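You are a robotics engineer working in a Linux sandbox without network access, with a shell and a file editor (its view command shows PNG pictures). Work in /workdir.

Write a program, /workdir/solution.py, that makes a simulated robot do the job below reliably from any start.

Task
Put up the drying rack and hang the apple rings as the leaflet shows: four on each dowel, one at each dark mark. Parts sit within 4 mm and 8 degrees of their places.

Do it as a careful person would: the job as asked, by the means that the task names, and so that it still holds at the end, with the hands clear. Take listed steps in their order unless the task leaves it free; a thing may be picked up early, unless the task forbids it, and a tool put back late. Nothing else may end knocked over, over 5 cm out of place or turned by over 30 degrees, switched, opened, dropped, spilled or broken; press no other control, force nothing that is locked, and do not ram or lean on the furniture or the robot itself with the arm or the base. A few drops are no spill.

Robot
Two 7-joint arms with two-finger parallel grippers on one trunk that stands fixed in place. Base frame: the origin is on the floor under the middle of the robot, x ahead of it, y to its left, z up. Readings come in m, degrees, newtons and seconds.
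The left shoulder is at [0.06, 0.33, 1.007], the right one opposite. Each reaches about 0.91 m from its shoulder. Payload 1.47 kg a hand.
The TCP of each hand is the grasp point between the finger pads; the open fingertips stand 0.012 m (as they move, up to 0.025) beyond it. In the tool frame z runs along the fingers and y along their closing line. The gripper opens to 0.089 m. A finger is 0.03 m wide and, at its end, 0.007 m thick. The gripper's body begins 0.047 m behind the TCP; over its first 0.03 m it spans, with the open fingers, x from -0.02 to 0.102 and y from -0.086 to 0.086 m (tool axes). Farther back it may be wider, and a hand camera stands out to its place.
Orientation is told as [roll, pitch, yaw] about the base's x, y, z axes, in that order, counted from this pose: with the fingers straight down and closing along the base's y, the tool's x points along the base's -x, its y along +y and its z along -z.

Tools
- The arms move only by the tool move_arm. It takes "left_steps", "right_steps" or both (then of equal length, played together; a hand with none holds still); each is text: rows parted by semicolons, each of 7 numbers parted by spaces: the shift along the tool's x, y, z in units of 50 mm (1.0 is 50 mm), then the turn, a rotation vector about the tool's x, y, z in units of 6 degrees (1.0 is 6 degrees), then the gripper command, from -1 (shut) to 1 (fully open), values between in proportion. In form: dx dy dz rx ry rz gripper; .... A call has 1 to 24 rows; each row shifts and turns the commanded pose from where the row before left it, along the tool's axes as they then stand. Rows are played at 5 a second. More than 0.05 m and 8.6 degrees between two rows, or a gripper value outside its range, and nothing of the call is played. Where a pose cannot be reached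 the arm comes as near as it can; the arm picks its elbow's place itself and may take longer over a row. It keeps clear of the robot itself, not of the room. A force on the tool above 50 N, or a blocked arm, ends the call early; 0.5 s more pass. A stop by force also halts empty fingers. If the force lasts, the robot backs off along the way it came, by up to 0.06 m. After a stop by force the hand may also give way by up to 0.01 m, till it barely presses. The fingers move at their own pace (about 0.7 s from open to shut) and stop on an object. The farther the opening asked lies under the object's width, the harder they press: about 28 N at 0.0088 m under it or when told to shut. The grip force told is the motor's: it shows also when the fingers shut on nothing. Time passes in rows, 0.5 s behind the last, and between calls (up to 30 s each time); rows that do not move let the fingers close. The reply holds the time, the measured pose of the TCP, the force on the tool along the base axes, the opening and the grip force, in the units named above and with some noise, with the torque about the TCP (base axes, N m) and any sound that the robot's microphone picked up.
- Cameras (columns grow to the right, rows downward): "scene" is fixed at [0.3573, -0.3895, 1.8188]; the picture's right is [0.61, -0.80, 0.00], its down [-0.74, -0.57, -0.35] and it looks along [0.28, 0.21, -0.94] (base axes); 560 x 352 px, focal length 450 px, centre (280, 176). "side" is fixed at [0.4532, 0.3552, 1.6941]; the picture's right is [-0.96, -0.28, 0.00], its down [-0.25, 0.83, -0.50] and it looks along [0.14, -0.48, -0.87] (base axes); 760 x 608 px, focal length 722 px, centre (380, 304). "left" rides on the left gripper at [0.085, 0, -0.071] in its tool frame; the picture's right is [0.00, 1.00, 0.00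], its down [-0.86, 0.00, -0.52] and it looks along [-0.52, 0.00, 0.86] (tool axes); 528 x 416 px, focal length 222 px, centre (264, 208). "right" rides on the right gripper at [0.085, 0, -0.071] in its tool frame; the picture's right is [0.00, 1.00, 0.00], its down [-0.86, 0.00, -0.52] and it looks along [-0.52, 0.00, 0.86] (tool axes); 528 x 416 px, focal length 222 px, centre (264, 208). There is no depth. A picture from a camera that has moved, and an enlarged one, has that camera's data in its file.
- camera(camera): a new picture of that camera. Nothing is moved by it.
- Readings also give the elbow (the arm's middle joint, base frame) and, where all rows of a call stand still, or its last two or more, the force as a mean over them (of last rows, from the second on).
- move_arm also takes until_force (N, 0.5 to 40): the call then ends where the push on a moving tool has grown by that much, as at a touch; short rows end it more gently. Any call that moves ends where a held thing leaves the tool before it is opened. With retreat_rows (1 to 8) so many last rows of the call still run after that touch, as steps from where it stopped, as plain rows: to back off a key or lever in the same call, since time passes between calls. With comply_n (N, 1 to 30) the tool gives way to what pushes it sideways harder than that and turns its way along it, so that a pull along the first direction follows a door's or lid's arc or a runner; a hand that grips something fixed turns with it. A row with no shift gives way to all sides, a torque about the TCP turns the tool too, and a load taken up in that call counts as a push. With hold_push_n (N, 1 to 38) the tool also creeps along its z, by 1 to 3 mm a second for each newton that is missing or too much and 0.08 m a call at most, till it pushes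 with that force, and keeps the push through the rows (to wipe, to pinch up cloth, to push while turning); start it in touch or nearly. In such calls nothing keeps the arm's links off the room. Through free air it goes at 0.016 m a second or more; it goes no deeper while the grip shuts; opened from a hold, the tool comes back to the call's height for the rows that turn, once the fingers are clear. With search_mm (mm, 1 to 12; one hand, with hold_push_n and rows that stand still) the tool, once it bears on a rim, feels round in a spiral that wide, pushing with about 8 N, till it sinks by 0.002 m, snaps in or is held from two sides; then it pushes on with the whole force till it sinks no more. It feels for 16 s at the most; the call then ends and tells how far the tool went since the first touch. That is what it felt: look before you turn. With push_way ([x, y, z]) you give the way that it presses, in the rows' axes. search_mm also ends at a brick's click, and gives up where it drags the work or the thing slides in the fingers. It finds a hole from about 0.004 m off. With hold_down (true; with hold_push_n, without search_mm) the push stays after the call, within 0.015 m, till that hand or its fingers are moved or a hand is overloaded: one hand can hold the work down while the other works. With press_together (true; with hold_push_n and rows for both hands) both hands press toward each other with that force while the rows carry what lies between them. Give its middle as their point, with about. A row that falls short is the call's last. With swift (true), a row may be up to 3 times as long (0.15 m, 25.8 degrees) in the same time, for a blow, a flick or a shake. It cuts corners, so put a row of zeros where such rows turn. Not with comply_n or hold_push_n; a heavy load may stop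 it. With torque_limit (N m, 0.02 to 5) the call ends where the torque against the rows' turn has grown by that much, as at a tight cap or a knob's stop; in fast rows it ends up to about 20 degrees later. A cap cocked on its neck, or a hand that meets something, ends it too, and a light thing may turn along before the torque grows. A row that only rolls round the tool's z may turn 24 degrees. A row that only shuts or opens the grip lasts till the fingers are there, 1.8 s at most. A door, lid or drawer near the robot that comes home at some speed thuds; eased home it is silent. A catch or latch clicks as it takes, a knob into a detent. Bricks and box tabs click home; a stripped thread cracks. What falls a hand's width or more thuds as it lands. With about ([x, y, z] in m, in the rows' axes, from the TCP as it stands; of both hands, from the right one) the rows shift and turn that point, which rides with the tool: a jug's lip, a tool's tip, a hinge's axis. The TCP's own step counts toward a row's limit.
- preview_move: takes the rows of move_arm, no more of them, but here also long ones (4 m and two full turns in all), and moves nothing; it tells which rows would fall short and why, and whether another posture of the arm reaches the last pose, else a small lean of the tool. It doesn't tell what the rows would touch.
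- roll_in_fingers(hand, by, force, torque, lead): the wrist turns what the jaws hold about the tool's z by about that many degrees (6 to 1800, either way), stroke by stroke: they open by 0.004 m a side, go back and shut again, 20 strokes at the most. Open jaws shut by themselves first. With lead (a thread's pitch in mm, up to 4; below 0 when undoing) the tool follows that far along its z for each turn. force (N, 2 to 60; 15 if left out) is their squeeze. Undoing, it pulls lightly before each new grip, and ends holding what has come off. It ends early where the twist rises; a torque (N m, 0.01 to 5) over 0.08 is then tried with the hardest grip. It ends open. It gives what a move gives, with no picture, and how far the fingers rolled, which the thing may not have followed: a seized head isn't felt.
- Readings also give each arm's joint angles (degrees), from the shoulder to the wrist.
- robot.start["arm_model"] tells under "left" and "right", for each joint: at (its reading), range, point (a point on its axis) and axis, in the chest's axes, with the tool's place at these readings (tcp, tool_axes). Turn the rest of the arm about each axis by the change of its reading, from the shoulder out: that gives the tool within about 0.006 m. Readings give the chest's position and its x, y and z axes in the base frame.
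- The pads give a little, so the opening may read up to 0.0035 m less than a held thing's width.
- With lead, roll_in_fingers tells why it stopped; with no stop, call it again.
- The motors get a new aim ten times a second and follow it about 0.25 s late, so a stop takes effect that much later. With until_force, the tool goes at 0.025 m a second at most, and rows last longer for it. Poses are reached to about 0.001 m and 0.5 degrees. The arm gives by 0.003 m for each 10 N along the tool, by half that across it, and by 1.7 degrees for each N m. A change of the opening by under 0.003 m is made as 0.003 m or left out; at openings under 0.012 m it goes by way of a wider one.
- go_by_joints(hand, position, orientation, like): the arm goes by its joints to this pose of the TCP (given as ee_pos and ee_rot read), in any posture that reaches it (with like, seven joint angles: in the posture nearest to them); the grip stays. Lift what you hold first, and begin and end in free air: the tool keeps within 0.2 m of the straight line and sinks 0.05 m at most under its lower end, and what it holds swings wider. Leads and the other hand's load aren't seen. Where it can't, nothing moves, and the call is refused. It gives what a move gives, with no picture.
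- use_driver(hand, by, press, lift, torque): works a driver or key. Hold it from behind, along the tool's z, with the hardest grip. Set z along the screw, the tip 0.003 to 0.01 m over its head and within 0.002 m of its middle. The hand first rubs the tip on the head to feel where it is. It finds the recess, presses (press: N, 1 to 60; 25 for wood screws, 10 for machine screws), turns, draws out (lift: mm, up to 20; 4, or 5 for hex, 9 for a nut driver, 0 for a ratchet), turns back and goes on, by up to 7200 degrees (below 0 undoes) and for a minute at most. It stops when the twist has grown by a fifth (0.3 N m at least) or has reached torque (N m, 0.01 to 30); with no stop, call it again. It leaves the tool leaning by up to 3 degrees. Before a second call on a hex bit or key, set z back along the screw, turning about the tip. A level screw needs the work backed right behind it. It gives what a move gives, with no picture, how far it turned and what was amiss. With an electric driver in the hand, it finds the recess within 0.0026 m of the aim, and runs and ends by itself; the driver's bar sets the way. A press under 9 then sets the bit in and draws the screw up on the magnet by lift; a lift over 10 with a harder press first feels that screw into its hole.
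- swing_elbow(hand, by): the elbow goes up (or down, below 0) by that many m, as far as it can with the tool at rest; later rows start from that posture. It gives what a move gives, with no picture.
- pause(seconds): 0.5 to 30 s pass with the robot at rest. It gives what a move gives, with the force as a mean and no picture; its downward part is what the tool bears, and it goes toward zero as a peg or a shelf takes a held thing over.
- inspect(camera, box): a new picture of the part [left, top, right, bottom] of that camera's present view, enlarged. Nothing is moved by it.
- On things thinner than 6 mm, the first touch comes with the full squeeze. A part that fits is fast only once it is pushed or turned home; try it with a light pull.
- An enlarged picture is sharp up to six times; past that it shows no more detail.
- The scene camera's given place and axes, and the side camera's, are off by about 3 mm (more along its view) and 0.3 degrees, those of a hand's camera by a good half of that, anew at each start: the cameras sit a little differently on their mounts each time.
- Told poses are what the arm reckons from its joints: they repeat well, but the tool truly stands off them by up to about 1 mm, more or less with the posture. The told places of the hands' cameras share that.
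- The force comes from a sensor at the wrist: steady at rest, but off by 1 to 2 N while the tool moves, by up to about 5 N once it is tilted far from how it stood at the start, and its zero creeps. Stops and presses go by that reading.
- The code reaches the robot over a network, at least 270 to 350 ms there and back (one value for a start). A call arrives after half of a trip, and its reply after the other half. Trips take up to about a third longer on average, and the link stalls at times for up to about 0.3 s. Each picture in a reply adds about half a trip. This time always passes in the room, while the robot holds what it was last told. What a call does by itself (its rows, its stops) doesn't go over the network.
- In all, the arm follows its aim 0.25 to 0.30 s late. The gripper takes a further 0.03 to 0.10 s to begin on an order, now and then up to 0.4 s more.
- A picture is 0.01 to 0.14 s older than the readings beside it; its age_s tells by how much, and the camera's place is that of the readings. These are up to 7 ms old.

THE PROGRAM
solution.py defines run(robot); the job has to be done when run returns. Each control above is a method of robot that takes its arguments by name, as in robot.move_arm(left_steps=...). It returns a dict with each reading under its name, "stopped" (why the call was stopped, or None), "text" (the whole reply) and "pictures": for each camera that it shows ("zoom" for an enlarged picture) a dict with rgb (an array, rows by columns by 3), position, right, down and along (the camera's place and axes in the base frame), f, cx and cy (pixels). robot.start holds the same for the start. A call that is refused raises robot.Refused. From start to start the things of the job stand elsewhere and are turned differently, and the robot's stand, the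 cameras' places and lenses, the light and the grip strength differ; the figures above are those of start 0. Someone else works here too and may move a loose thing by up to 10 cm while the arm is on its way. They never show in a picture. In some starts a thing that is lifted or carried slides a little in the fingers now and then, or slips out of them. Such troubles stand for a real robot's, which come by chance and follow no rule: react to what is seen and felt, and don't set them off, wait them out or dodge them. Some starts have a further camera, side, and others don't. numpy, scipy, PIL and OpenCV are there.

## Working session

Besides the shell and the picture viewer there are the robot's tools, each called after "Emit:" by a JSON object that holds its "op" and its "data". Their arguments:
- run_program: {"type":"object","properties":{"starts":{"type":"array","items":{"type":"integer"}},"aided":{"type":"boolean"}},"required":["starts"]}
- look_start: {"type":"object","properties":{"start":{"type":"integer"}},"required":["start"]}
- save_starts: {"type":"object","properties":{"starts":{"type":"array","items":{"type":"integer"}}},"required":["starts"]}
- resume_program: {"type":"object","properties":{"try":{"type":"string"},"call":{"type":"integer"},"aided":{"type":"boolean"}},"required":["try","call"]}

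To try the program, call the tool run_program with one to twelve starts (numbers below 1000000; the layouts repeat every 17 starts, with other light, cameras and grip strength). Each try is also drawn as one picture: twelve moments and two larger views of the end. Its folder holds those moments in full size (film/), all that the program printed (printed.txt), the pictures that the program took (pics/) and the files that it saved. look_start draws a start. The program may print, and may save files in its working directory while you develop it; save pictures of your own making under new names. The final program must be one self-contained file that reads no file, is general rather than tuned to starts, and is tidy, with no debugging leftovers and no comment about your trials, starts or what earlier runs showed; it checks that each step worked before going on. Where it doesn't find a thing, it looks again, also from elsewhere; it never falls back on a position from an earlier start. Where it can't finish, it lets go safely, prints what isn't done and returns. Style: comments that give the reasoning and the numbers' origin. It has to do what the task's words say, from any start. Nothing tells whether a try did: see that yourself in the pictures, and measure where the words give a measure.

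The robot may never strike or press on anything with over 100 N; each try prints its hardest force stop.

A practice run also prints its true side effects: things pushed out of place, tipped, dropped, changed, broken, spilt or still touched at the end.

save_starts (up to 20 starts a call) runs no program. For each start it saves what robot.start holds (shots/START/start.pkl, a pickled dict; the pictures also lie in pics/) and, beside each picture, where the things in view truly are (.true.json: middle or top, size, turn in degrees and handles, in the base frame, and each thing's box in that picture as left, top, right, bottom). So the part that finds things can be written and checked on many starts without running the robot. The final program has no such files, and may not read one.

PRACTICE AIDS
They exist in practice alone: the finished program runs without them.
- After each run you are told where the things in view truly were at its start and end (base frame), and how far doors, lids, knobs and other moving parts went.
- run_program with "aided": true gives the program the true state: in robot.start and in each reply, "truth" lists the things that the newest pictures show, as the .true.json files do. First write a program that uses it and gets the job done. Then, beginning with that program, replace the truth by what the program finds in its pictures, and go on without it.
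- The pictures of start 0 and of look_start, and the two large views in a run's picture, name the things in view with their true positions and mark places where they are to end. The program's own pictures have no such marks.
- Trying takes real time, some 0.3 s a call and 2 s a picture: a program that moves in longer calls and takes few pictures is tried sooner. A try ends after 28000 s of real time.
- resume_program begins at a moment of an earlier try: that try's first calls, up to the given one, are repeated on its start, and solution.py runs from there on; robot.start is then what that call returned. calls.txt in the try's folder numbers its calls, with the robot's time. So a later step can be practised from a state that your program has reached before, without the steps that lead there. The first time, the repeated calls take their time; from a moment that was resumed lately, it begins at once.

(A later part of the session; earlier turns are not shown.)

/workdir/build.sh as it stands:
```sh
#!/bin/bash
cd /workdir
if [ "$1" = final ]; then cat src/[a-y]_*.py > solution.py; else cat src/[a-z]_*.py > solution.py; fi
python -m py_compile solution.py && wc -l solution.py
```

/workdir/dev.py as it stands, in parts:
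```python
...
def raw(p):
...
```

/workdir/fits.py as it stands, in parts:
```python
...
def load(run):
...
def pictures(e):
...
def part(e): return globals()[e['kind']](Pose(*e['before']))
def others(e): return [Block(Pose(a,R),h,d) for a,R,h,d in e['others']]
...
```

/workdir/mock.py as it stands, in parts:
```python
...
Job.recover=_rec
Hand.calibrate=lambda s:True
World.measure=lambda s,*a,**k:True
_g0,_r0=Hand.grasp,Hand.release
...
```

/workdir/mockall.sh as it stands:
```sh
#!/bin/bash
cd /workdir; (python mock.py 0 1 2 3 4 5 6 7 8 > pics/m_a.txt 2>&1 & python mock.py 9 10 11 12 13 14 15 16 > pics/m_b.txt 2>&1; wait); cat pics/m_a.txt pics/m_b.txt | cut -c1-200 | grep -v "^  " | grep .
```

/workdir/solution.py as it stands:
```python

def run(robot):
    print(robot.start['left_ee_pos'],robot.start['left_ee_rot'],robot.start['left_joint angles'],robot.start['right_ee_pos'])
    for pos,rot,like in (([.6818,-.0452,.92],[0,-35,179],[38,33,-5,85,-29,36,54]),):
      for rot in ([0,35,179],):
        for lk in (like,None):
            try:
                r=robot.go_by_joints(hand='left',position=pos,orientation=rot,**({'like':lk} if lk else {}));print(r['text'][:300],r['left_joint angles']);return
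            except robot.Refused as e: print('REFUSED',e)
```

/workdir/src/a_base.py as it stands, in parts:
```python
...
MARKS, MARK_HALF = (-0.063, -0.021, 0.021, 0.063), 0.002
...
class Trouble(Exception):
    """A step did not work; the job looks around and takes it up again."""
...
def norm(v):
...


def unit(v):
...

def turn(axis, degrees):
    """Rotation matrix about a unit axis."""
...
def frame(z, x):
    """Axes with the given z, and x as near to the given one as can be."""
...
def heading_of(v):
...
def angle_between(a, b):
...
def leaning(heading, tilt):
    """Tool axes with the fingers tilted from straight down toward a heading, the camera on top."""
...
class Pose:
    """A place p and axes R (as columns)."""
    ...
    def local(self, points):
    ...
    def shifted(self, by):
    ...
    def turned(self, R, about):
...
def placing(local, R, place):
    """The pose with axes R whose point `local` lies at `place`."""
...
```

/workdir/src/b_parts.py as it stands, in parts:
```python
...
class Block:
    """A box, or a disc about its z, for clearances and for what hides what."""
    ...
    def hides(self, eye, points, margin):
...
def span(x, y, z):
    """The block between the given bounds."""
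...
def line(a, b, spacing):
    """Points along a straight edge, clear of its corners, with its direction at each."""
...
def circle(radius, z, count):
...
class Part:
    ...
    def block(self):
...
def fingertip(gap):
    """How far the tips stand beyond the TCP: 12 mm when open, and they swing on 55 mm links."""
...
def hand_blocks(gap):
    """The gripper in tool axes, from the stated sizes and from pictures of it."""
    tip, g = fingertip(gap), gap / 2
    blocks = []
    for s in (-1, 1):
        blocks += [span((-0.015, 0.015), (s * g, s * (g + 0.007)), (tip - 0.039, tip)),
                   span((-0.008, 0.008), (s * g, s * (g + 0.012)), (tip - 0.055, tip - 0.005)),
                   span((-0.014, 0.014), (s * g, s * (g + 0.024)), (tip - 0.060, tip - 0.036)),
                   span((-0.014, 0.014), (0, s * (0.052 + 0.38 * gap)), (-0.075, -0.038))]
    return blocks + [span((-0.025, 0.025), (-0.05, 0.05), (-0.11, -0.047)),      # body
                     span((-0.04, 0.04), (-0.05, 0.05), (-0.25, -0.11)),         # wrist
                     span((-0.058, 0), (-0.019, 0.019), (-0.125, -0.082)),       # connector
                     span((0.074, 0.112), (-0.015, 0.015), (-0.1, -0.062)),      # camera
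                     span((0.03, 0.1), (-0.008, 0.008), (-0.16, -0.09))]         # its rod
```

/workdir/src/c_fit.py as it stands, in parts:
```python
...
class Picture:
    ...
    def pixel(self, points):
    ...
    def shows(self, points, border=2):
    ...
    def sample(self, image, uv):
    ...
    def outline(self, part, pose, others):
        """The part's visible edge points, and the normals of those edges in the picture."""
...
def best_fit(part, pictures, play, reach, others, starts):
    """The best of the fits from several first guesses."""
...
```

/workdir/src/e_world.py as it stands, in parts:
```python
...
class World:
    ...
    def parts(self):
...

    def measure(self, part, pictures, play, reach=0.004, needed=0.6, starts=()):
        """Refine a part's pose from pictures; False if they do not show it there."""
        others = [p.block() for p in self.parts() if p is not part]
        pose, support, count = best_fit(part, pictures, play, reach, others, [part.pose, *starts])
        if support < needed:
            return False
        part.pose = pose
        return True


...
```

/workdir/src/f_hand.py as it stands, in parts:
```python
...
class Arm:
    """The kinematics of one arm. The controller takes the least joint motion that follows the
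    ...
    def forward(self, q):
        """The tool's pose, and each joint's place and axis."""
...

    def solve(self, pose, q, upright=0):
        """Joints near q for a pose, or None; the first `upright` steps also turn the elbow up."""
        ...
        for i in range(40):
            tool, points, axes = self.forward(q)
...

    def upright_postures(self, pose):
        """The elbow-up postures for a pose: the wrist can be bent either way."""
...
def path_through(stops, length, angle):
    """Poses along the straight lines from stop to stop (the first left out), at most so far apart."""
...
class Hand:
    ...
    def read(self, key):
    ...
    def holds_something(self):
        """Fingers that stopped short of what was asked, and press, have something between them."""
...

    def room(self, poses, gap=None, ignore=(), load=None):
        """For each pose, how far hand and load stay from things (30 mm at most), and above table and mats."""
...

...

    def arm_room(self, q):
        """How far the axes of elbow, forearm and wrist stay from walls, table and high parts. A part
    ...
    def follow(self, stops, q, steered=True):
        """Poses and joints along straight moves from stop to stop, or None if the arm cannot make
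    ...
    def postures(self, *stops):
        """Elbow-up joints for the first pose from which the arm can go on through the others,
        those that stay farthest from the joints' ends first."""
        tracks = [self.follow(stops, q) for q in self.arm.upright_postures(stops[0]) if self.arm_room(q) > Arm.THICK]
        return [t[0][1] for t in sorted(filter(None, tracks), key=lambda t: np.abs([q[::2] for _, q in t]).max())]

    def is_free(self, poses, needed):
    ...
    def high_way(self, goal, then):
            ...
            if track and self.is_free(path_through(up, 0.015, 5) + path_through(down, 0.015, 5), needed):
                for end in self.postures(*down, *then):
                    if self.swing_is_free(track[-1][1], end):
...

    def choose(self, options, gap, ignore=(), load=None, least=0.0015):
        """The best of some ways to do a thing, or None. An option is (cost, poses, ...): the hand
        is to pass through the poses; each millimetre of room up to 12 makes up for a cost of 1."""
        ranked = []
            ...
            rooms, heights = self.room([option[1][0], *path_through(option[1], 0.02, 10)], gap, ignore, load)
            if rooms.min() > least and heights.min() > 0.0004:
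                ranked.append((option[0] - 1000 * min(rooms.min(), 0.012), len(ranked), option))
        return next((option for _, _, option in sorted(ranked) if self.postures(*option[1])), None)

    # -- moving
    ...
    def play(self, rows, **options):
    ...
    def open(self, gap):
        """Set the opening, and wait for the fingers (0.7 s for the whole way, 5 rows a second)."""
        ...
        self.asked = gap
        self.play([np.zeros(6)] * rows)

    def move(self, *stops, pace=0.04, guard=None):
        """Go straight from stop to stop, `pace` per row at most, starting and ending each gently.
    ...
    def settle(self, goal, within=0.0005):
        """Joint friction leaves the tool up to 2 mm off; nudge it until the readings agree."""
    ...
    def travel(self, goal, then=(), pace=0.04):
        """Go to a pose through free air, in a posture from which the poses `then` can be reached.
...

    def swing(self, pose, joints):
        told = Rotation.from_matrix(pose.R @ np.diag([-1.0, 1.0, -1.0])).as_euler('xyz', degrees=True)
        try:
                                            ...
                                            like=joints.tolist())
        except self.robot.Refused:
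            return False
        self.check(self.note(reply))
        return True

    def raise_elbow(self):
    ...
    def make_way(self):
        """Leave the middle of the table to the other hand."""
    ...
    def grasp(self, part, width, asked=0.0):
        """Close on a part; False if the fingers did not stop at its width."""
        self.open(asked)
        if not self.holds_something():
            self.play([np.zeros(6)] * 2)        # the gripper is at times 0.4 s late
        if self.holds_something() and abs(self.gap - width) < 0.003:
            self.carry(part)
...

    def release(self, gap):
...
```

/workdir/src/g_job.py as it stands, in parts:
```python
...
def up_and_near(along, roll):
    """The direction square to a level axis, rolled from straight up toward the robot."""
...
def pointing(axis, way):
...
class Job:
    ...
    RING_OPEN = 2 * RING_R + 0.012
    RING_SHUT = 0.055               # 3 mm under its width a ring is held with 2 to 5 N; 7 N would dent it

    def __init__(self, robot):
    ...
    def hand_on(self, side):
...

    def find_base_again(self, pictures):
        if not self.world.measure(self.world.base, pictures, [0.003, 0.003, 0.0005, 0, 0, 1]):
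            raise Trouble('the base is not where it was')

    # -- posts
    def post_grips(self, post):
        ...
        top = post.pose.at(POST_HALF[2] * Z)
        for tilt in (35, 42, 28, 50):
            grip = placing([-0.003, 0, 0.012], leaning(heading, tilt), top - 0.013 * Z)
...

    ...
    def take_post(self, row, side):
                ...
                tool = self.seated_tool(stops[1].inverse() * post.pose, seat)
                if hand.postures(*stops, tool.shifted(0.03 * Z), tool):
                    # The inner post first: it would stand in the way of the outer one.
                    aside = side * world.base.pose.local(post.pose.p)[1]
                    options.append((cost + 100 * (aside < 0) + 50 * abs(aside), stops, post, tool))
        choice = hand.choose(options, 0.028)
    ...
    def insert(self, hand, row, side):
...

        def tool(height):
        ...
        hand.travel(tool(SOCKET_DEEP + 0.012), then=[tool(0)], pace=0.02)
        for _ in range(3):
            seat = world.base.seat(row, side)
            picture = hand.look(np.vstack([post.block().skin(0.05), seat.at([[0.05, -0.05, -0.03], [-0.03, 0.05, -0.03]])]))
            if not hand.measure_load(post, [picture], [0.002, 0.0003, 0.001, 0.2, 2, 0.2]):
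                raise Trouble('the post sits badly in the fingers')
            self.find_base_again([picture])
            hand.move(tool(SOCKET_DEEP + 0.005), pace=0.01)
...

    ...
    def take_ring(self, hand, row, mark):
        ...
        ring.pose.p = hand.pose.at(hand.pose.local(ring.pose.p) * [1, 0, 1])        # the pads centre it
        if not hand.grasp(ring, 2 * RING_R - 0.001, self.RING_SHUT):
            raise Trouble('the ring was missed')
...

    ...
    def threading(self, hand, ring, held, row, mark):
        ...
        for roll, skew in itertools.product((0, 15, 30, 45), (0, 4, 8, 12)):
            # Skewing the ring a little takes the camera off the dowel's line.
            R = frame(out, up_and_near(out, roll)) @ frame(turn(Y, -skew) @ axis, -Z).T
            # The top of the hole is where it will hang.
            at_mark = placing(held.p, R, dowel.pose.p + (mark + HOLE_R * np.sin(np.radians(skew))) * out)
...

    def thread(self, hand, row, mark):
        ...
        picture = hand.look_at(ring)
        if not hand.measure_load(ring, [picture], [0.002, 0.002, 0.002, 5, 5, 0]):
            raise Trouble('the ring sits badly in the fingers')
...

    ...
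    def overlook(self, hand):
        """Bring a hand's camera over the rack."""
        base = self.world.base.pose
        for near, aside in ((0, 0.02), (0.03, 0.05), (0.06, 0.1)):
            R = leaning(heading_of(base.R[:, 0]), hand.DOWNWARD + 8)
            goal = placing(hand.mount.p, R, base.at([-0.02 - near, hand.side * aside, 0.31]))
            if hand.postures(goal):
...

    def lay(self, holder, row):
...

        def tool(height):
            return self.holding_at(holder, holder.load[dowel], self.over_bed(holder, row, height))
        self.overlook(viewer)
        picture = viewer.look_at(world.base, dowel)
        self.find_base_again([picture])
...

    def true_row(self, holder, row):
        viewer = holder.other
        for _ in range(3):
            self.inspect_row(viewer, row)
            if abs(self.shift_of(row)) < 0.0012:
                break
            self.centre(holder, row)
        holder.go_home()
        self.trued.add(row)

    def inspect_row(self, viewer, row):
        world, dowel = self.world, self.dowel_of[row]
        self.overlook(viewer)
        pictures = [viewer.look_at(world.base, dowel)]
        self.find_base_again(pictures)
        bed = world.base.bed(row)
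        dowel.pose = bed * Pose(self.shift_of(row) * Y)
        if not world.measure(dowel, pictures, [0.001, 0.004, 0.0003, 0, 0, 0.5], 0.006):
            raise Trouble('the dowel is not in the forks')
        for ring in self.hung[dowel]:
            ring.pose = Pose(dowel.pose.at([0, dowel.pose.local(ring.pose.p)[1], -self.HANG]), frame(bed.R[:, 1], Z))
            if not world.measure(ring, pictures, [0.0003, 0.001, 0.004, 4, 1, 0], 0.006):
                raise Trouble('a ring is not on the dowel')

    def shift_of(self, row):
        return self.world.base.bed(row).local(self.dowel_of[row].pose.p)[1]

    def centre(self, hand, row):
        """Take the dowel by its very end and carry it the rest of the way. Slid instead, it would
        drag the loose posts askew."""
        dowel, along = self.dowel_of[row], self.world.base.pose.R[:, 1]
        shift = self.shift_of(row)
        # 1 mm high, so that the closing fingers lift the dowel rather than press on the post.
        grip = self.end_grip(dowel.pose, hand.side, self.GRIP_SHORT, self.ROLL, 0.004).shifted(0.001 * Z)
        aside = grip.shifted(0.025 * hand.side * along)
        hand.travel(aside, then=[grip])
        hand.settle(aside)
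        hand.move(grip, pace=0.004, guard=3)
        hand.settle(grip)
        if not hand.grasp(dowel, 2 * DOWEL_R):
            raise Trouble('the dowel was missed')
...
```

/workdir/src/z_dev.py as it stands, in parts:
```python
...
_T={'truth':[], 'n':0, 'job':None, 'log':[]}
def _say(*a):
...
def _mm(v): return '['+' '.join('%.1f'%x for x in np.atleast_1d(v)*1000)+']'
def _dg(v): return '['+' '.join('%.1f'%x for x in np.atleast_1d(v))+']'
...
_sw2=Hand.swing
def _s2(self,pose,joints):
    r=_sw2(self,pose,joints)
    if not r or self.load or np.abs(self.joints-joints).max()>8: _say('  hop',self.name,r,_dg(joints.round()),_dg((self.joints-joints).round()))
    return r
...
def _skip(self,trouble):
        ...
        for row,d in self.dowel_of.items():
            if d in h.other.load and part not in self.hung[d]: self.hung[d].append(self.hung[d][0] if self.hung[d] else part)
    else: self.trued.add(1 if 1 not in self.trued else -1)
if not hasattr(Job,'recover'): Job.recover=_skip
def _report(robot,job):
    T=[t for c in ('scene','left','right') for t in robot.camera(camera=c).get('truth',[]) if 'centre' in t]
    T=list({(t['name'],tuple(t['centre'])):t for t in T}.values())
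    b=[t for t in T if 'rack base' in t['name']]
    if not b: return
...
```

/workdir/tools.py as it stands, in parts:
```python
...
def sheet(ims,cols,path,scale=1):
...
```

Emit:
{"op": "resume_program", "data": {"try": "017_start17", "call": 50, "aided": true}}

```text
start 17: the program ran to its end; ended at 84 s after 2 calls; force stops 0; side effects: ar post1 is still touched; picture: runs/020_start17/film.png
truly, at the start (base frame, m): drying rack base middle [0.724, -0.151, 0.76], turned -91.0 degrees; forked post middle [0.556, 0.164, 0.793], turned -115.0 degrees; forked post middle [0.563, 0.091, 0.793], turned -80.0 degrees; forked post middle [0.573, -0.338, 0.793], turned -98.0 degrees; forked post middle [0.554, -0.383, 0.793], turned -68.0 degrees; wooden dowel middle [0.564, -0.121, 0.768], turned -87.0 degrees; apple ring middle [0.646, 0.199, 0.76], turned -86.0 degrees; apple ring middle [0.643, 0.067, 0.76], turned -61.0 degrees; apple ring middle [0.814, 0.162, 0.758], turned -103.0 degrees; apple ring middle [0.756, 0.072, 0.76], turned -90.0 degrees; wooden dowel middle [0.608, -0.119, 0.768], turned -87.0 degrees; apple ring middle [0.644, -0.404, 0.76], turned -86.0 degrees; apple ring middle [0.627, -0.545, 0.759], turned 53.0 degrees; apple ring middle [0.75, -0.375, 0.76], turned 108.0 degrees; apple ring middle [0.731, -0.515, 0.76], turned 143.0 degrees; small blue board middle [0.692, -0.446, 0.753], turned -86.0 degrees
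truly, at the end (base frame, m): drying rack base middle [0.724, -0.151, 0.76], turned -91.0 degrees; forked post middle [0.556, 0.163, 0.918], turned -115.0 degrees; forked post middle [0.764, -0.047, 0.799], turned -91.0 degrees; forked post middle [0.573, -0.338, 0.793], turned -98.0 degrees; forked post middle [0.554, -0.383, 0.793], turned -68.0 degrees; wooden dowel middle [0.564, -0.121, 0.768], turned -87.0 degrees; apple ring middle [0.646, 0.199, 0.76], turned -86.0 degrees; apple ring middle [0.643, 0.067, 0.76], turned -61.0 degrees; apple ring middle [0.814, 0.162, 0.758], turned -103.0 degrees; apple ring middle [0.756, 0.072, 0.76], turned -90.0 degrees; wooden dowel middle [0.608, -0.119, 0.768], turned -87.0 degrees; apple ring middle [0.644, -0.404, 0.76], turned -86.0 degrees; apple ring middle [0.627, -0.545, 0.759], turned 53.0 degrees; apple ring middle [0.75, -0.375, 0.76], turned 108.0 degrees; apple ring middle [0.731, -0.515, 0.76], turned 143.0 degrees; small blue board middle [0.711, 0.116, 0.753], turned -90.0 degrees
truly, parts that move: white tart box lid flap turns from 90 (shut) to 0 (open) degrees: 0 at the start, 0 to 0 on the way, 0 at the end
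[0.5511, 0.1654, 0.9593] [-0.3, 35.0, 154.9] [46.4, 10.9, -38.2, 109.1, -150.8, -30.9, 144.7] [0.5499, -0.38, 1.0301]
REFUSED it found no way there; nothing moved
REFUSED it found no way there; nothing moved
```

```bash
cd /workdir && cat > d3.py <<'EOF'
exec(open('mock.py').read().split("if __name__=='__main__':")[0])
s=pickle.load(open('shots/0/start.pkl','rb'));A=Arm(s,'left')
a=np.array([46.4,10.9,-38.2,109.1,-150.8,-30.9,144.7])
for b in ([38,33,-5,85,-29,36,54],[7,-18,2,139,-11,25,18]):
    P=[A.forward(q)[0] for q in np.linspace(a,b,9)];p0,p1=P[0].p,P[-1].p;u=unit(p1-p0)
    print([ (p.p.round(2).tolist(),int(1e3*norm(np.cross(p.p-p0,u))),int(angle_between(p.R[:,2],-Z))) for p in P])
q=np.array([-4.0,18.1,11.3,123.9,-123.6,-9.0,107.1]);S=A.forward(q)[0];G=Pose([.6818,-.0452,.8663],leaning(-1,35))
for goal in A.upright_postures(G):
    print('goal',goal.round());c=q;path=path_through([S,S.shifted(.03*Z),G],.02,3)
    for i,p in enumerate(path):
        n=A.solve(p,c+(goal-c)/(len(path)-i))
        if n is None: print('none');break
        print(int(np.abs(n-c).max()),n.round() if i%3==0 else '',end=' ');c=n
    print()
EOF
python d3.py
```

```text
[([0.55, 0.17, 0.96], 0, 34), ([0.59, 0.1, 0.98], 25, 45), ([0.63, 0.05, 1.01], 53, 54), ([0.67, 0.02, 1.03], 79, 60), ([0.69, -0.0, 1.05], 95, 63), ([0.71, -0.01, 1.05], 97, 61), ([0.72, -0.02, 1.03], 82, 56), ([0.71, -0.02, 1.0], 49, 47), ([0.69, -0.04, 0.96], 0, 35)]
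[([0.55, 0.17, 0.96], 0, 34), ([0.57, 0.13, 0.99], 50, 45), ([0.59, 0.12, 1.03], 94, 53), ([0.61, 0.13, 1.06], 121, 58), ([0.63, 0.16, 1.08], 129, 59), ([0.63, 0.19, 1.09], 116, 57), ([0.61, 0.23, 1.08], 87, 51), ([0.59, 0.25, 1.06], 46, 43), ([0.55, 0.26, 1.03], 0, 34)]
goal [ 39.  40.  -7.  88. -34.  26.  61.]
16 [  10.   16.   -5.  125. -116.  -13.  102.] 17  12  10 [  49.   23.  -43.  116. -115.  -22.  116.] 7  6  7 [  65.   41.  -60.  103. -112.  -32.  135.] 7  7  8 [  67.   57.  -68.   83. -114.  -42.  158.] 8  none
```

```bash
cd /workdir && cat > st.py <<'EOF'
import sys,pickle,glob
exec(open('src/a_base.py').read())
for f in sorted(sum([glob.glob('runs/%s*/fits.pkl'%a) for a in sys.argv[1:]],[])):
    L=pickle.load(open(f,'rb'));out=[];D=None;pre=None
    for e in L:
        t=e['truth']
        if e['kind']=='Dowel' and t: D=t
        if e['who']=='thread' and t and D:
            rel=lambda y:(y-D['yaw']+45)%90-45
            if e['play'][3]==5: pre=(rel(t['yaw']),t['tilt']-90)
            else:
                u=turn(Z,D['yaw'])@X;s=(np.array(t['centre'])-D['centre'])@u
                m=min(MARKS,key=lambda m:abs(m-s));a=e['after'][1][:,2]
                out.append('%d,%d>%d(%d) %.0f'%(*pre,rel(t['yaw']),rel(heading_of(a)),1e3*(s-m)))
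    print(f.split('/')[1],' | '.join(out))
EOF
python st.py 016 017; grep -h END runs/017_start{19,23}/log.txt | grep -v forked | cut -c1-260
```

```text
016_start13 0,-7>4(4) -2 | -2,-7>1(1) -3 | 0,0>-1(0) -3 | 0,0>0(0) -1 | 33,-7>-4(-3) 2 | 35,-8>-4(-3) 3 | 1,-4>0(0) 0
016_start14 1,-6>-5(-4) -4 | 0,0>1(0) -2 | 1,0>5(1) -3
016_start3 14,-6>4(4) -3 | 4,-6>3(3) -2 | 0,0>0(0) -2 | 6,2>-7(-1) -2
017_start17 
017_start18 8,-6>3(3) -3 | 3,-8>14(13) -2 | 1,-1>-1(0) -1
017_start19 1,-6>6(6) -3 | 1,-7>1(0) -2 | 0,1>1(0) -4 | -1,1>0(0) 0 | -2,-7>-1(-2) 2 | 2,-7>5(3) 3 | 0,1>1(1) 1 | 1,0>3(2) 2
017_start21 3,-7>5(3) -2 | 0,-8>3(2) -2 | -1,0>4(2) -1 | -3,-8>-2(-3) 1
017_start22 6,-7>2(2) -3
017_start23 10,-5>-5(-5) -2 | 6,-6>-3(-2) -3 | 4,-7>-4(-3) 1 | -35,-7>28(-8) 2 | 1,1>1(0) 3 | -1,1>0(0) 2
017_start24 
017_start25 20,-8>0(0) -2 | 3,-7>8(7) -1 | 9,-8>13(1) -0
END wooden [39 0.7 73] y0 t55 [-37 0.4 73] y0 t57
END apple [-37.9 -65.7 67] y2 t90 [40.1 -60.3 67] y5 t90 [-36.6 -22.6 67] y1 t90 [40.3 -18.3 67] y2 t90 [-37.3 19.4 67] y2 t90 [39.6 23.7 67] y0 t90 [-38.1 60.3 67] y-2 t90 [38.9 64.7 67] y0 t90
END wooden [-38.3 -2.3 73] y1 t56 [38 -0.7 73] y0 t56
END apple [-65.9 333.4 0] y-28 t0 [-37.8 -67.5 67] y1 t90 [37.7 -62.8 67] y-8 t90 [-37.9 -25.4 67] y1 t90 [38.7 -19.7 67] y-2 t90 [-37.9 17.7 67] y-15 t89 [-37.9 59.8 67] y-4 t90 [111.3 330 -1] y32 t9
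```

```bash
cd /workdir && cat > t9.py <<'EOF'
from fits import *
import collections
R=collections.defaultdict(list)
for run in sorted(os.listdir('runs')):
    if run[:3] not in('016','017'): continue
    L=load(run)
    for e in L:
        if e['kind']!='Ring' or e['support']<.65 or not e['truth'] or not e['pics'][0]['file']: continue
        who=e['who']+('H' if e['play'][3]==5 else '')
        pic=pictures(e)[0];P=Pose(*e['after']);err=P.p-e['truth']['centre']
        if norm(err)>.005: continue
        view=unit(P.p-pic.eye);eye=P.local(pic.eye);s=np.sign(eye[2])
        R[who,'depth err'].append(err@view);R[who,'dist'].append(norm(eye))
        if who=='inspect_row':
            if abs(eye[2])>.25*norm(eye): continue
            rim=circle(RING_R,0,60)[0];rim=rim[(unit(rim)@unit(eye*[1,1,0])>.6)&(np.abs(rim@unit(np.cross(Z,eye)))>.006)]
            zs=np.linspace(-.008,.008,81);prof=np.array([pic.sample(pic.rgb,pic.pixel(P.at(rim+z*Z))[None])[0].mean(0) for z in zs])
            red=np.log(prof[:,0]/prof[:,1]);g=np.gradient(red);R[who,'thick'].append(zs[41:][g[41:].argmin()]-zs[:40][g[:40].argmax()]);continue
        for name,r,z in(('flesh',FLESH_R,s*RING_HALF),('hole',HOLE_R,s*RING_HALF)):
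            pts=circle(1,0,60)[0];rs=r+np.linspace(-.002,.002,41)
            ok=np.ones(60,bool)
            for b in pic.hands+others(e): ok&=~b.hides(pic.eye,P.at(pts*r+z*Z),.002)
            ok&=pic.shows(P.at(pts*r+z*Z))
            prof=np.array([pic.sample(pic.rgb,pic.pixel(P.at(pts[ok]*q+z*Z))[None])[0] for q in rs]);g=np.abs(np.gradient(prof[...,1],axis=0))
            m=np.median(rs[g.argmax(0)]);R[who,name].append(m*(1-(err@view)/norm(eye)))
for k in sorted(R): print(k,len(R[k]),'%.2f +- %.2f'%(1e3*np.mean(R[k]),1e3*np.std(R[k])))
EOF
python t9.py
```

```text
('inspect_row', 'depth err') 51 -0.73 +- 0.74
('inspect_row', 'dist') 51 255.47 +- 8.08
('inspect_row', 'thick') 31 8.86 +- 0.16
('take_ring', 'depth err') 49 -0.20 +- 0.36
('take_ring', 'dist') 49 193.11 +- 2.12
('take_ring', 'flesh') 49 27.96 +- 0.08
('take_ring', 'hole') 49 9.93 +- 0.06
('thread', 'depth err') 39 0.38 +- 0.89
('thread', 'dist') 39 192.21 +- 2.73
('thread', 'flesh') 39 28.17 +- 0.22
('thread', 'hole') 39 10.03 +- 0.32
('threadH', 'depth err') 39 1.47 +- 0.67
('threadH', 'dist') 39 134.88 +- 2.18
('threadH', 'flesh') 39 28.36 +- 0.15
('threadH', 'hole') 39 9.79 +- 0.08
```

```bash
cd /workdir && cat dev.py tools.py | head -70; ls runs/017_start18/pics | head -24 | tr '\n' ' '; cat > t10.py <<'EOF'
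from dev import *
fs=sorted(glob.glob('runs/017_start18/pics/*.png'))[2:12]
ims=[raw(f)['rgb'] for f in fs if raw(f)['f']<300][:6]
sheet(ims,3,'pics/f.png',1)
EOF
python t10.py
```

```text
import json,glob,pickle,sys,time
from PIL import Image
exec(''.join(open(f).read() for f in sorted(glob.glob('/workdir/src/[a-e]_*.py'))))
from tools import sheet
def raw(p):
    d=json.load(open(p.replace('.png','.json')));d['rgb']=np.array(Image.open(p).convert('RGB'));return d
def toolpose(d):
    s,c=np.array([.52,.86])/np.hypot(.52,.86);al,dn=np.array(d['along']),np.array(d['down'])
    R=frame(c*al-s*dn,-s*al-c*dn);return Pose(np.array(d['position'])-R@[.085,0,-.071],R)
def draw(pic,items,others=(),k=1):
    im=np.clip(pic.rgb,0,255).astype(np.uint8)
    if k!=1: im=cv2.resize(im,None,fx=k,fy=k,interpolation=cv2.INTER_CUBIC)
    for part,pose,col in items:
        P,N=pic.outline(part,pose,others)
        for u in (pic.pixel(P)+.5)*k-.5: cv2.circle(im,tuple(int(v) for v in u*16),16,col,-1,cv2.LINE_AA,4)
    return im
np.set_printoptions(precision=2,suppress=True,linewidth=160)
import json,numpy as np,cv2
from PIL import Image
def loadpic(p):
    d=json.load(open(p.replace('.png','.json')))
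    d={k:(np.array(v) if isinstance(v,list) else v) for k,v in d.items()}
    d['rgb']=np.array(Image.open(p).convert('RGB'))
    return d
def proj(c,P):
    d=np.asarray(P,float)-c['position']
    z=d@c['along']
    return np.stack([c['cx']+c['f']*(d@c['right'])/z,c['cy']+c['f']*(d@c['down'])/z],-1)
def unproj(c,uv,z):
    uv=np.asarray(uv,float)
    r=((uv[...,:1]-c['cx'])/c['f'])*c['right']+((uv[...,1:]-c['cy'])/c['f'])*c['down']+c['along']
    t=(z-c['position'][2])/r[...,2:]
    return c['position']+t*r
def ortho(c,ctr,yaw,w,h,res,z):
    a=np.radians(yaw);ex=np.array([np.cos(a),np.sin(a),0]);ey=np.array([np.sin(a),-np.cos(a),0])
    u=(np.arange(int(w/res))+.5)*res-w/2;v=(np.arange(int(h/res))+.5)*res-h/2
    P=np.array([ctr[0],ctr[1],z])+u[None,:,None]*ex+v[:,None,None]*ey
    uv=proj(c,P).astype(np.float32)-.5
    return cv2.remap(c['rgb'],uv[...,0],uv[...,1],cv2.INTER_CUBIC)
def sheet(ims,cols,path,scale=1):
    ims=[Image.open(i).convert('RGB') if isinstance(i,str) else Image.fromarray(i) for i in ims]
    w=max(i.width for i in ims);h=max(i.height for i in ims)
    W=Image.new('RGB',(w*cols,h*((len(ims)+cols-1)//cols)))
    for k,i in enumerate(ims): W.paste(i,((k%cols)*w,(k//cols)*h))
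    if scale!=1: W=W.resize((int(W.width*scale),int(W.height*scale)),Image.LANCZOS)
    W.save(path)
000_left.json 000_left.png 000_right.json 000_right.png 000_scene.json 000_scene.png 000_side.json 000_side.png 005_zoom.json 005_zoom.png 009_zoom.json 009_zoom.png 011_left.json 011_left.png 014_left.json 014_left.png 016_left.json 016_left.png 020_right.json 020_right.png 022_right.json 022_right.png 025_right.json 025_right.png 
```

View /workdir/pics/f.png

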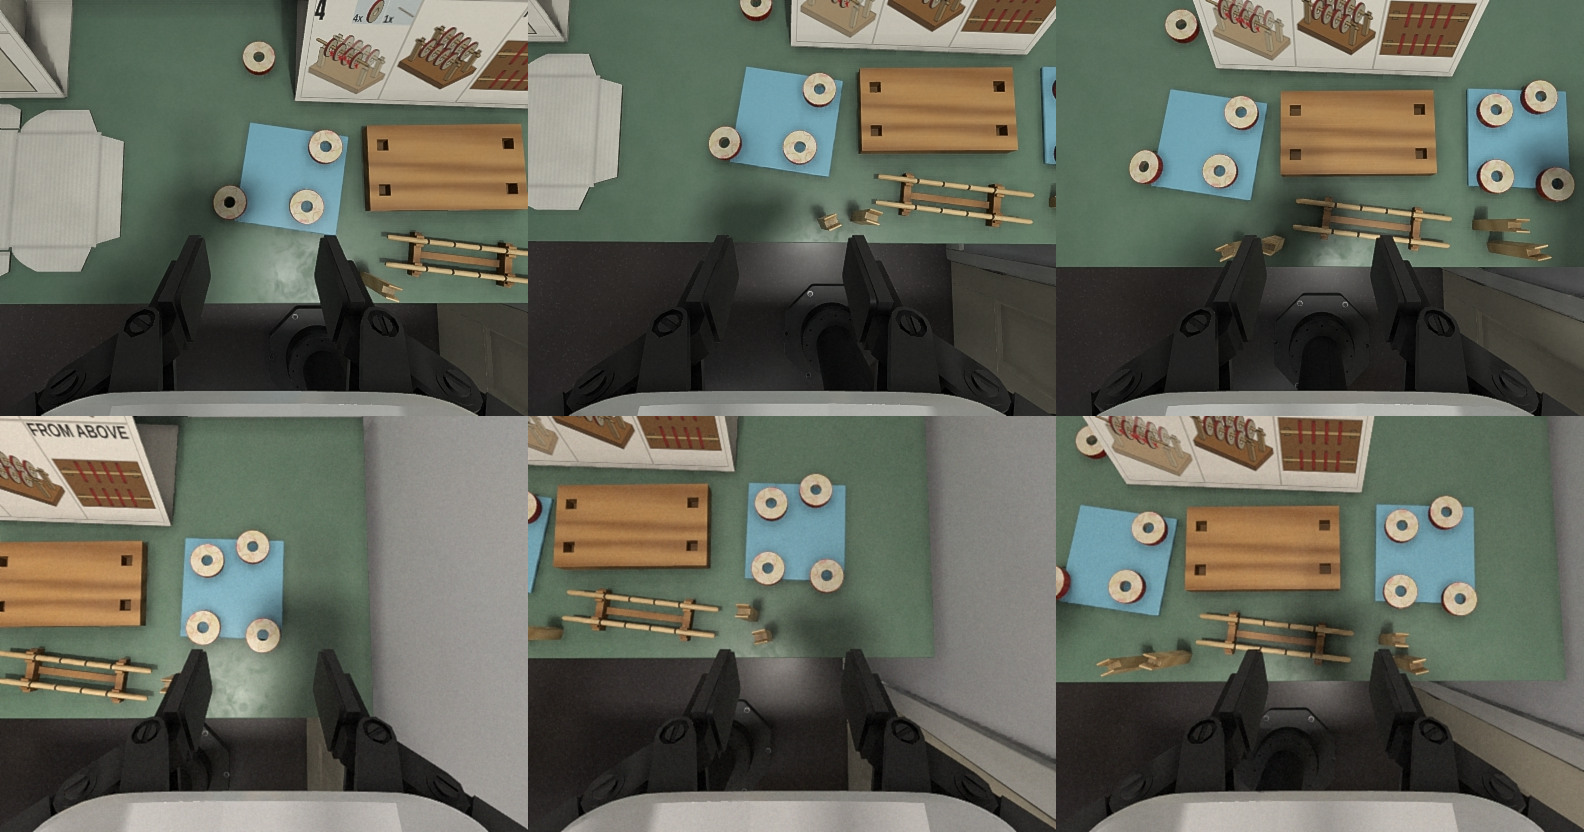

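```bash
cd /workdir
python - <<'EOF'
s=open('src/f_hand.py').read()
s=s.replace('''        tracks = [self.follow(stops, q) for q in self.arm.upright_postures(stops[0]) if self.arm_room(q) > Arm.THICK]
        return [t[0][1] for t in sorted(filter(None, tracks), key=lambda t: np.abs([q[::2] for _, q in t]).max())]
''','''        tracks = [self.follow(stops, q) for q in self.arm.upright_postures(stops[0]) if self.arm_room(q) > Arm.THICK]
        return sorted(((np.abs([q[::2] for _, q in t]).max(), t[0][1]) for t in tracks if t), key=lambda found: found[0])
''')
s=s.replace('''        """Elbow-up joints for the first pose from which the arm can go on through the others,
        those that stay farthest from the joints' ends first."""''','''        """Elbow-up joints for the first pose from which the arm can go on through the others,
        each with the farthest that a joint is twisted on the way; the least twisted first."""''')
s=s.replace("for end in self.postures(*down, *then):","for _, end in self.postures(*down, *then):")
s=s.replace('''    def swing(self, pose, joints):
''','''    def swing(self, pose, joints, splits=2):
''').replace('''        except self.robot.Refused:
            return False
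''','''        except self.robot.Refused:
            # A long swing that is refused may be granted in halves.
            half = (self.joints + joints) / 2
            return splits > 0 and self.swing(self.arm.forward(half)[0], half, splits - 1) and self.swing(pose, joints, splits - 1)
''')
s=s.replace('''        self.play([np.zeros(6)] * rows)

''','''        return self.play([np.zeros(6)] * rows)

''')
s=s.replace('''        self.open(asked)
        if not self.holds_something():
''','''        for _ in range(3):
            if not self.open(asked)['stopped']:
                break
            self.open(width + 0.006)            # a touch that flickered has halted the fingers
        if not self.holds_something():
''')
s=s.replace("abs(self.gap - width) < 0.003:","width - 0.004 < self.gap < width + 0.002:")
open('src/f_hand.py','w').write(s)

s=open('src/g_job.py').read()
s=s.replace('''    RING_SHUT = 0.055               # 3 mm under its width a ring is held with 2 to 5 N; 7 N would dent it
''','''    RING_GIVE = 0.004               # asked so far under its width, the fingers hold a ring gently (about 6 N)
''')
s=s.replace("hand.grasp(ring, 2 * RING_R - 0.001, self.RING_SHUT)","hand.grasp(ring, 2 * RING_R, 2 * RING_R - self.RING_GIVE)")
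s=s.replace("for tilt in (35, 42, 28, 50):","for tilt in (35, 42, 28, 21, 50):")
s=s.replace('''                if hand.postures(*stops, tool.shifted(0.03 * Z), tool):
''','''                for twist, _ in hand.postures(*stops, tool.shifted(0.03 * Z), tool)[:1]:
''').replace("options.append((cost + 100 * (aside < 0)","options.append((cost + max(0, twist - 70) / 10 + 100 * (aside < 0)")
s=s.replace('''            # Skewing the ring a little takes the camera off the dowel's line.
            R = frame(out, up_and_near(out, roll)) @ frame(turn(Y, -skew) @ axis, -Z).T
''','''            # Tipping the ring a little takes the camera off the dowel's line; it swings back by its weight.
            R = turn(unit(np.cross(out, Z)), skew) @ frame(out, up_and_near(out, roll)) @ frame(axis, -Z).T
''')
s=s.replace("[0.002, 0.002, 0.002, 5, 5, 0]","[0.002, 0.002, 0.00015, 5, 5, 0]")
s=s.replace('''    def find_base_again(self, pictures):
        if not self.world.measure(self.world.base, pictures, [0.003, 0.003, 0.0005, 0, 0, 1]):
''','''    def find_base_again(self, pictures):
        world = self.world
        if world.in_sight(world.base, pictures) and not world.measure(world.base, pictures, [0.003, 0.003, 0.0005, 0, 0, 1]):
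''')
a=s.index("    def true_row(");b=s.index("    def inspect_row(")
s=s[:a]+'''    def true_row(self, holder, row):
        """Centre the dowel, and set right each ring that is off by half of what is allowed."""
        viewer = holder.other
        for _ in range(4):
            self.inspect_row(viewer, row)
            if abs(self.shift_of(row)) > 0.0015:
                self.centre(holder, row)
                continue
            askew = [(ring, place) for ring, place, off, turned in self.ring_errors(row) if off > 0.002 or turned > 4]
            if not askew:
                break
            for ring, place in askew:
                self.true_ring(row, ring, place)
        holder.make_way()
        self.trued.add(row)

    def ring_errors(self, row):
        """Each ring of a row with its place, and how far it is from it in m and in degrees."""
        bed = self.world.base.bed(row)
        rings = sorted(self.hung[self.dowel_of[row]], key=lambda ring: bed.local(ring.pose.p)[1])
        for ring, mark in zip(rings, MARKS):
            place = bed.at([0, mark + self.shift_of(row) / 2, -self.HANG])       # between the mark and where it should be
            yield ring, place, norm(ring.pose.p - place), angle_between(pointing(ring.pose.R[:, 2], Y), bed.R[:, 1])

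    def true_ring(self, row, ring, place):
        """Nip a hung ring's top between its faces, which squares it, and carry it to its place."""
        base, dowel = self.world.base.pose, self.dowel_of[row]

        def grips():
            for tilt in (30, 40, 20, 50):
                # The fingertips stay 6 mm from the dowel.
                grip = placing([0, 0, fingertip(2 * RING_HALF) + DOWEL_R + 0.006], leaning(heading_of(base.R[:, 0]), tilt),
                               dowel.pose.at(dowel.pose.local(ring.pose.p)[1] * Y))
                yield abs(tilt - 30) / 10, [grip * Pose(-0.05 * Z), grip, grip.shifted(place - ring.pose.p)]
        for hand in sorted(self.hands, key=lambda h: norm(h.pose.p - place)):
            choice = hand.choose(grips(), 0.026, [ring])
            if choice:
                break
        else:
            raise Trouble('a hung ring cannot be reached')
        above, grip, _ = choice[1]
        hand.other.make_way()
        hand.open(0.026)
        hand.travel(above, then=choice[1][1:])
        hand.settle(above, 0.001)
        if not hand.move(grip, guard=3):
            raise Trouble('the hand met something on its way to the hung ring')
        if not hand.grasp(ring, 2 * RING_HALF, 2 * RING_HALF - self.RING_GIVE):
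            raise Trouble('the hung ring was missed')
        goal = grip.shifted(base.R[:, 1] * ((place - grip.p) @ base.R[:, 1]))
        hand.move(grip.shifted(0.002 * Z), goal.shifted(0.002 * Z), pace=0.004)
        hand.settle(goal.shifted(0.0005 * Z))
        hand.release(0.02)
        ring.pose = Pose(place, frame(base.R[:, 1], Z))
        hand.move(hand.pose * Pose(-0.05 * Z), pace=0.015)

'''+s[b:]
s=s.replace('''        self.overlook(viewer)
        pictures =''','''        self.overlook(viewer)
        pictures =''')
s=s.replace('''        base = self.world.base.pose
        for near, aside''','''        base = self.world.base.pose
        if abs(base.local(hand.other.pose.p)[1]) < 0.1:
            hand.other.make_way()
        for near, aside''')
s=s.replace('''            if not world.measure(ring, pictures, [0.0003, 0.001, 0.004, 4, 1, 0], 0.006):''','''            askew = [ring.pose.turned(turn(Z, a), ring.pose.p) for a in (-20, -10, 10, 20)]
            if not world.measure(ring, pictures, [0.0003, 0.001, 0.004, 8, 1, 0], 0.006, starts=askew):''')
open('src/g_job.py','w').write(s)

s=open('src/e_world.py').read()
s=s.replace('''    def measure(self,''','''    def others(self, part):
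        return [p.block() for p in self.parts() if p is not part]

    def in_sight(self, part, pictures):
        return sum(len(p.outline(part, part.pose, self.others(part))[0]) for p in pictures) >= 15

    def measure(self,''').replace('''        others = [p.block() for p in self.parts() if p is not part]
        pose, support, count = best_fit(part, pictures, play, reach, others, [part.pose, *starts])''','''        pose, support, count = best_fit(part, pictures, play, reach, self.others(part), [part.pose, *starts])''')
open('src/e_world.py','w').write(s)
s=open('src/z_dev.py').read()
s=s.replace("def _s2(self,pose,joints):\n    r=_sw2(self,pose,joints)\n    if not r or self.load or","def _s2(self,pose,joints,splits=2):\n    r=_sw2(self,pose,joints,splits)\n    if not r or splits<2 or")
s=s.replace("self.hung[d].append(self.hung[d][0] if self.hung[d] else part)","self.hung[d].append(self.hung[d][0] if self.hung[d] else part);_T['lost']=1")
s=s.replace("if not hasattr(Job,'recover'): Job.recover=_skip","""if not hasattr(Job,'recover'): Job.recover=_skip
_re=Job.ring_errors
def _re2(self,row):
    r=[] if _T.get('lost') else list(_re(self,row));_say('  errors',row,_mm(self.shift_of(row)),_mm([x[2] for x in r]),_dg([x[3] for x in r]));return r
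Job.ring_errors=_re2""")
open('src/z_dev.py','w').write(s)
s=open('mock.py').read()
s=s.replace("Hand.calibrate=lambda s:True","Hand.calibrate=lambda s:True\nWorld.in_sight=lambda *a:True")
open('mock.py','w').write(s)
EOF
cat > mock2.py <<'EOF'
exec(open('mock.py').read().split("if __name__=='__main__':")[0])
_ir=Job.inspect_row
def ir(s,v,row):
    _ir(s,v,row)
    if abs(s.shift_of(row))<.0015 and not hasattr(s,'j%d'%(row+1)):
        setattr(s,'j%d'%(row+1),1)
        for r in s.hung[s.dowel_of[row]]: r.pose=r.pose.shifted(.003*Y)
Job.inspect_row=ir
exec("if 1:"+open('mock.py').read().split("if __name__=='__main__':")[1])
EOF
sed -i 's/python mock.py/python ${M:-mock.py}/g' mockall.sh; time M=mock2.py ./mockall.sh; grep -h "threading" pics/mock{0,7}.txt | awk '{print $4,$6}' | sort | uniq -c
```

```text
0 cpu 11 sim 308 calls 145 swingfail 0 rise [] hops 0 noway 0 MOCK 0 elb [349, 399] Traceback (most recent call last):
Trouble: a hung ring cannot be reached
1 cpu 20 sim 635 calls 307 swingfail 1 rise [] hops 0 noway 0 MOCK 0 elb [360, 477] ok
2 cpu 20 sim 652 calls 309 swingfail 2 rise [] hops 0 noway 0 MOCK 0 elb [370, 388] ok
3 cpu 10 sim 311 calls 146 swingfail 0 rise [] hops 0 noway 0 MOCK 0 elb [371, 378] Traceback (most recent call last):
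Trouble: a hung ring cannot be reached
4 cpu 20 sim 674 calls 317 swingfail 1 rise [] hops 0 noway 0 MOCK 0 elb [381, 464] ok
5 cpu 10 sim 316 calls 147 swingfail 0 rise [] hops 0 noway 0 MOCK 0 elb [388, 358] Traceback (most recent call last):
Trouble: a hung ring cannot be reached
6 cpu 10 sim 316 calls 147 swingfail 0 rise [] hops 0 noway 0 MOCK 0 elb [333, 396] Traceback (most recent call last):
Trouble: a hung ring cannot be reached
7 cpu 11 sim 319 calls 148 swingfail 0 rise [] hops 0 noway 0 MOCK 5 elb [334, 393] Traceback (most recent call last):
Trouble: a hung ring cannot be reached
8 cpu 20 sim 650 calls 309 swingfail 1 rise [] hops 0 noway 0 MOCK 0 elb [465, 431] ok
9 cpu 19 sim 616 calls 300 swingfail 2 rise [] hops 0 noway 0 MOCK 0 elb [417, 430] ok
10 cpu 10 sim 321 calls 148 swingfail 0 rise [] hops 0 noway 0 MOCK 0 elb [362, 375] Traceback (most recent call last):
Trouble: a hung ring cannot be reached
11 cpu 20 sim 632 calls 307 swingfail 0 rise [] hops 0 noway 0 MOCK 0 elb [381, 478] ok
12 cpu 10 sim 311 calls 147 swingfail 0 rise [] hops 0 noway 0 MOCK 0 elb [350, 369] Traceback (most recent call last):
Trouble: a hung ring cannot be reached
13 cpu 19 sim 624 calls 302 swingfail 1 rise [] hops 0 noway 0 MOCK 0 elb [359, 413] ok
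14 cpu 20 sim 676 calls 317 swingfail 0 rise [] hops 0 noway 0 MOCK 0 elb [401, 376] ok
15 cpu 11 sim 311 calls 146 swingfail 0 rise [] hops 0 noway 0 MOCK 0 elb [333, 403] Traceback (most recent call last):
Trouble: a hung ring cannot be reached
16 cpu 11 sim 319 calls 149 swingfail 0 rise [] hops 0 noway 0 MOCK 0 elb [344, 389] Traceback (most recent call last):
Trouble: a hung ring cannot be reached
      4 0.0 15.8
      4 0.0 16.0
      4 0.0 22.0
      4 1.0 15.8
      4 5.0 9.5
      8 6.0 8.0
      4 6.0 8.1
real	2m14.699s
user	4m13.566s
sys	0m0.142s
```

```bash
cd /workdir && python - <<'EOF'
s=open('src/b_parts.py').read()
s=s.replace("span((0.074, 0.112), (-0.015, 0.015), (-0.1, -0.062)),      # camera","Block(Pose([0.091, 0, -0.081], turn(Y, -31)), [0.014] * 3),  # camera")
open('src/b_parts.py','w').write(s)
s=open('src/g_job.py').read()
a=s.index("        for hand in sorted(self.hands, key=lambda h: norm(h.pose.p - place)):");b=s.index("        hand.open(0.026)")
s=s[:a]+'''        hand = self.hand_on(base.local(place)[1])
        hand.other.make_way()
        choice = hand.choose(grips(), 0.026, [ring])
        if not choice:
            raise Trouble('a hung ring cannot be reached')
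        above, grip, _ = choice[1]
'''+s[b:]
open('src/g_job.py','w').write(s)
EOF
time M=mock2.py ./mockall.sh; grep -h "threading" pics/mock{0,7}.txt | awk '{print $4,$6}' | sort | uniq -c; grep -h true_ring pics/mock0.txt | head -3
```

```text
0 cpu 21 sim 650 calls 311 swingfail 0 rise [] hops 0 noway 0 MOCK 0 elb [369, 461] ok
1 cpu 20 sim 681 calls 317 swingfail 1 rise [] hops 0 noway 0 MOCK 0 elb [360, 373] ok
2 cpu 21 sim 687 calls 317 swingfail 1 rise [] hops 0 noway 0 MOCK 0 elb [370, 371] ok
3 cpu 22 sim 646 calls 310 swingfail 1 rise [] hops 0 noway 0 MOCK 0 elb [371, 411] ok
4 cpu 21 sim 684 calls 318 swingfail 0 rise [] hops 0 noway 0 MOCK 0 elb [381, 464] ok
5 cpu 21 sim 649 calls 311 swingfail 0 rise [] hops 0 noway 0 MOCK 0 elb [388, 521] ok
6 cpu 23 sim 659 calls 314 swingfail 0 rise [] hops 0 noway 0 MOCK 0 elb [339, 472] ok
7 cpu 23 sim 651 calls 313 swingfail 0 rise [] hops 0 noway 0 MOCK 5 elb [352, 512] ok
8 cpu 22 sim 671 calls 313 swingfail 0 rise [] hops 0 noway 0 MOCK 0 elb [465, 394] ok
9 cpu 19 sim 637 calls 305 swingfail 1 rise [] hops 0 noway 0 MOCK 0 elb [417, 448] ok
10 cpu 21 sim 661 calls 314 swingfail 1 rise [] hops 0 noway 0 MOCK 0 elb [383, 557] ok
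11 cpu 21 sim 662 calls 313 swingfail 0 rise [] hops 0 noway 0 MOCK 0 elb [381, 461] ok
12 cpu 23 sim 713 calls 327 swingfail 2 rise [] hops 0 noway 0 MOCK 0 elb [378, 550] ok
13 cpu 21 sim 643 calls 306 swingfail 1 rise [] hops 0 noway 0 MOCK 0 elb [359, 413] ok
14 cpu 21 sim 714 calls 326 swingfail 0 rise [] hops 0 noway 0 MOCK 0 elb [401, 376] ok
15 cpu 22 sim 630 calls 306 swingfail 1 rise [] hops 0 noway 0 MOCK 0 elb [333, 418] ok
16 cpu 24 sim 659 calls 315 swingfail 0 rise [] hops 0 noway 0 MOCK 0 elb [362, 464] ok
      4 0.0 16.0
      4 0.0 20.0
      4 0.0 22.0
     16 0.0 22.1
      4 1.0 25.1
      4 3.0 9.1
     16 4.0 17.5
      4 4.0 8.0
      4 4.0 8.4
      4 5.0 16.2
  321 > true_ring 1 Ring ndarray
  326    choose cost 0.0 room 4.7 height 84.1 true_ring
  342 > true_ring 1 Ring ndarray
real	3m13.891s
user	6m3.433s
sys	0m0.135s
```

```bash
cd /workdir && python - <<'EOF'
s=open('src/f_hand.py').read()
s=s.replace('''        return next((option for _, _, option in sorted(ranked) if self.postures(*option[1])), None)
''','''        best, least = None, np.inf
        for cost, _, option in sorted(ranked):
            for twist, _ in self.postures(*option[1])[:1] if cost < least else ():
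                if cost + max(0, twist - 130) / 8 < least:
                    best, least = option, cost + max(0, twist - 130) / 8
        return best
''')
s=s.replace("load=None, least=0.0015):","load=None):").replace("if rooms.min() > least and","if rooms.min() > 0.0015 and")
s=s.replace('''is to pass through the poses; each millimetre of room up to 12 makes up for a cost of 1."""''','''is to pass through the poses. Each millimetre of room up to 12 makes up for a cost of 1,
        and a posture near the arm's limits adds up to 5."""''')
s=s.replace("np.abs([q[::2] for _, q in t]).max(), t[0][1])","max(self.arm.twist(q) for _, q in t), t[0][1])")
s=s.replace("each with the farthest that a joint is twisted on the way; the least twisted first.","each with the worst twist on the way; the least twisted first.")
s=s.replace('''    def solve(self, pose''','''    @staticmethod
    def twist(q):
        """How far the rolling joints are turned (they end at 175); a nearly stretched elbow counts alike."""
        return max(np.abs(q[::2]).max(), 200 - 1.5 * q[3])

    def solve(self, pose''')
open('src/f_hand.py','w').write(s)
EOF
(python mock.py 7 12 > pics/m_a.txt & python mock.py 10 5 > pics/m_b.txt; wait); cat pics/m_[ab].txt | cut -c1-200; ./build.sh
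```

```text
7 cpu 22 sim 528 calls 241 swingfail 0 rise [] hops 0 noway 0 MOCK 0 elb [352, 512] ok
12 cpu 22 sim 570 calls 251 swingfail 1 rise [] hops 0 noway 0 MOCK 0 elb [378, 550] ok
10 cpu 22 sim 533 calls 241 swingfail 0 rise [] hops 0 noway 0 MOCK 0 elb [383, 557] ok
5 cpu 21 sim 529 calls 240 swingfail 0 rise [] hops 0 noway 0 MOCK 0 elb [388, 521] ok
1557 solution.py
```

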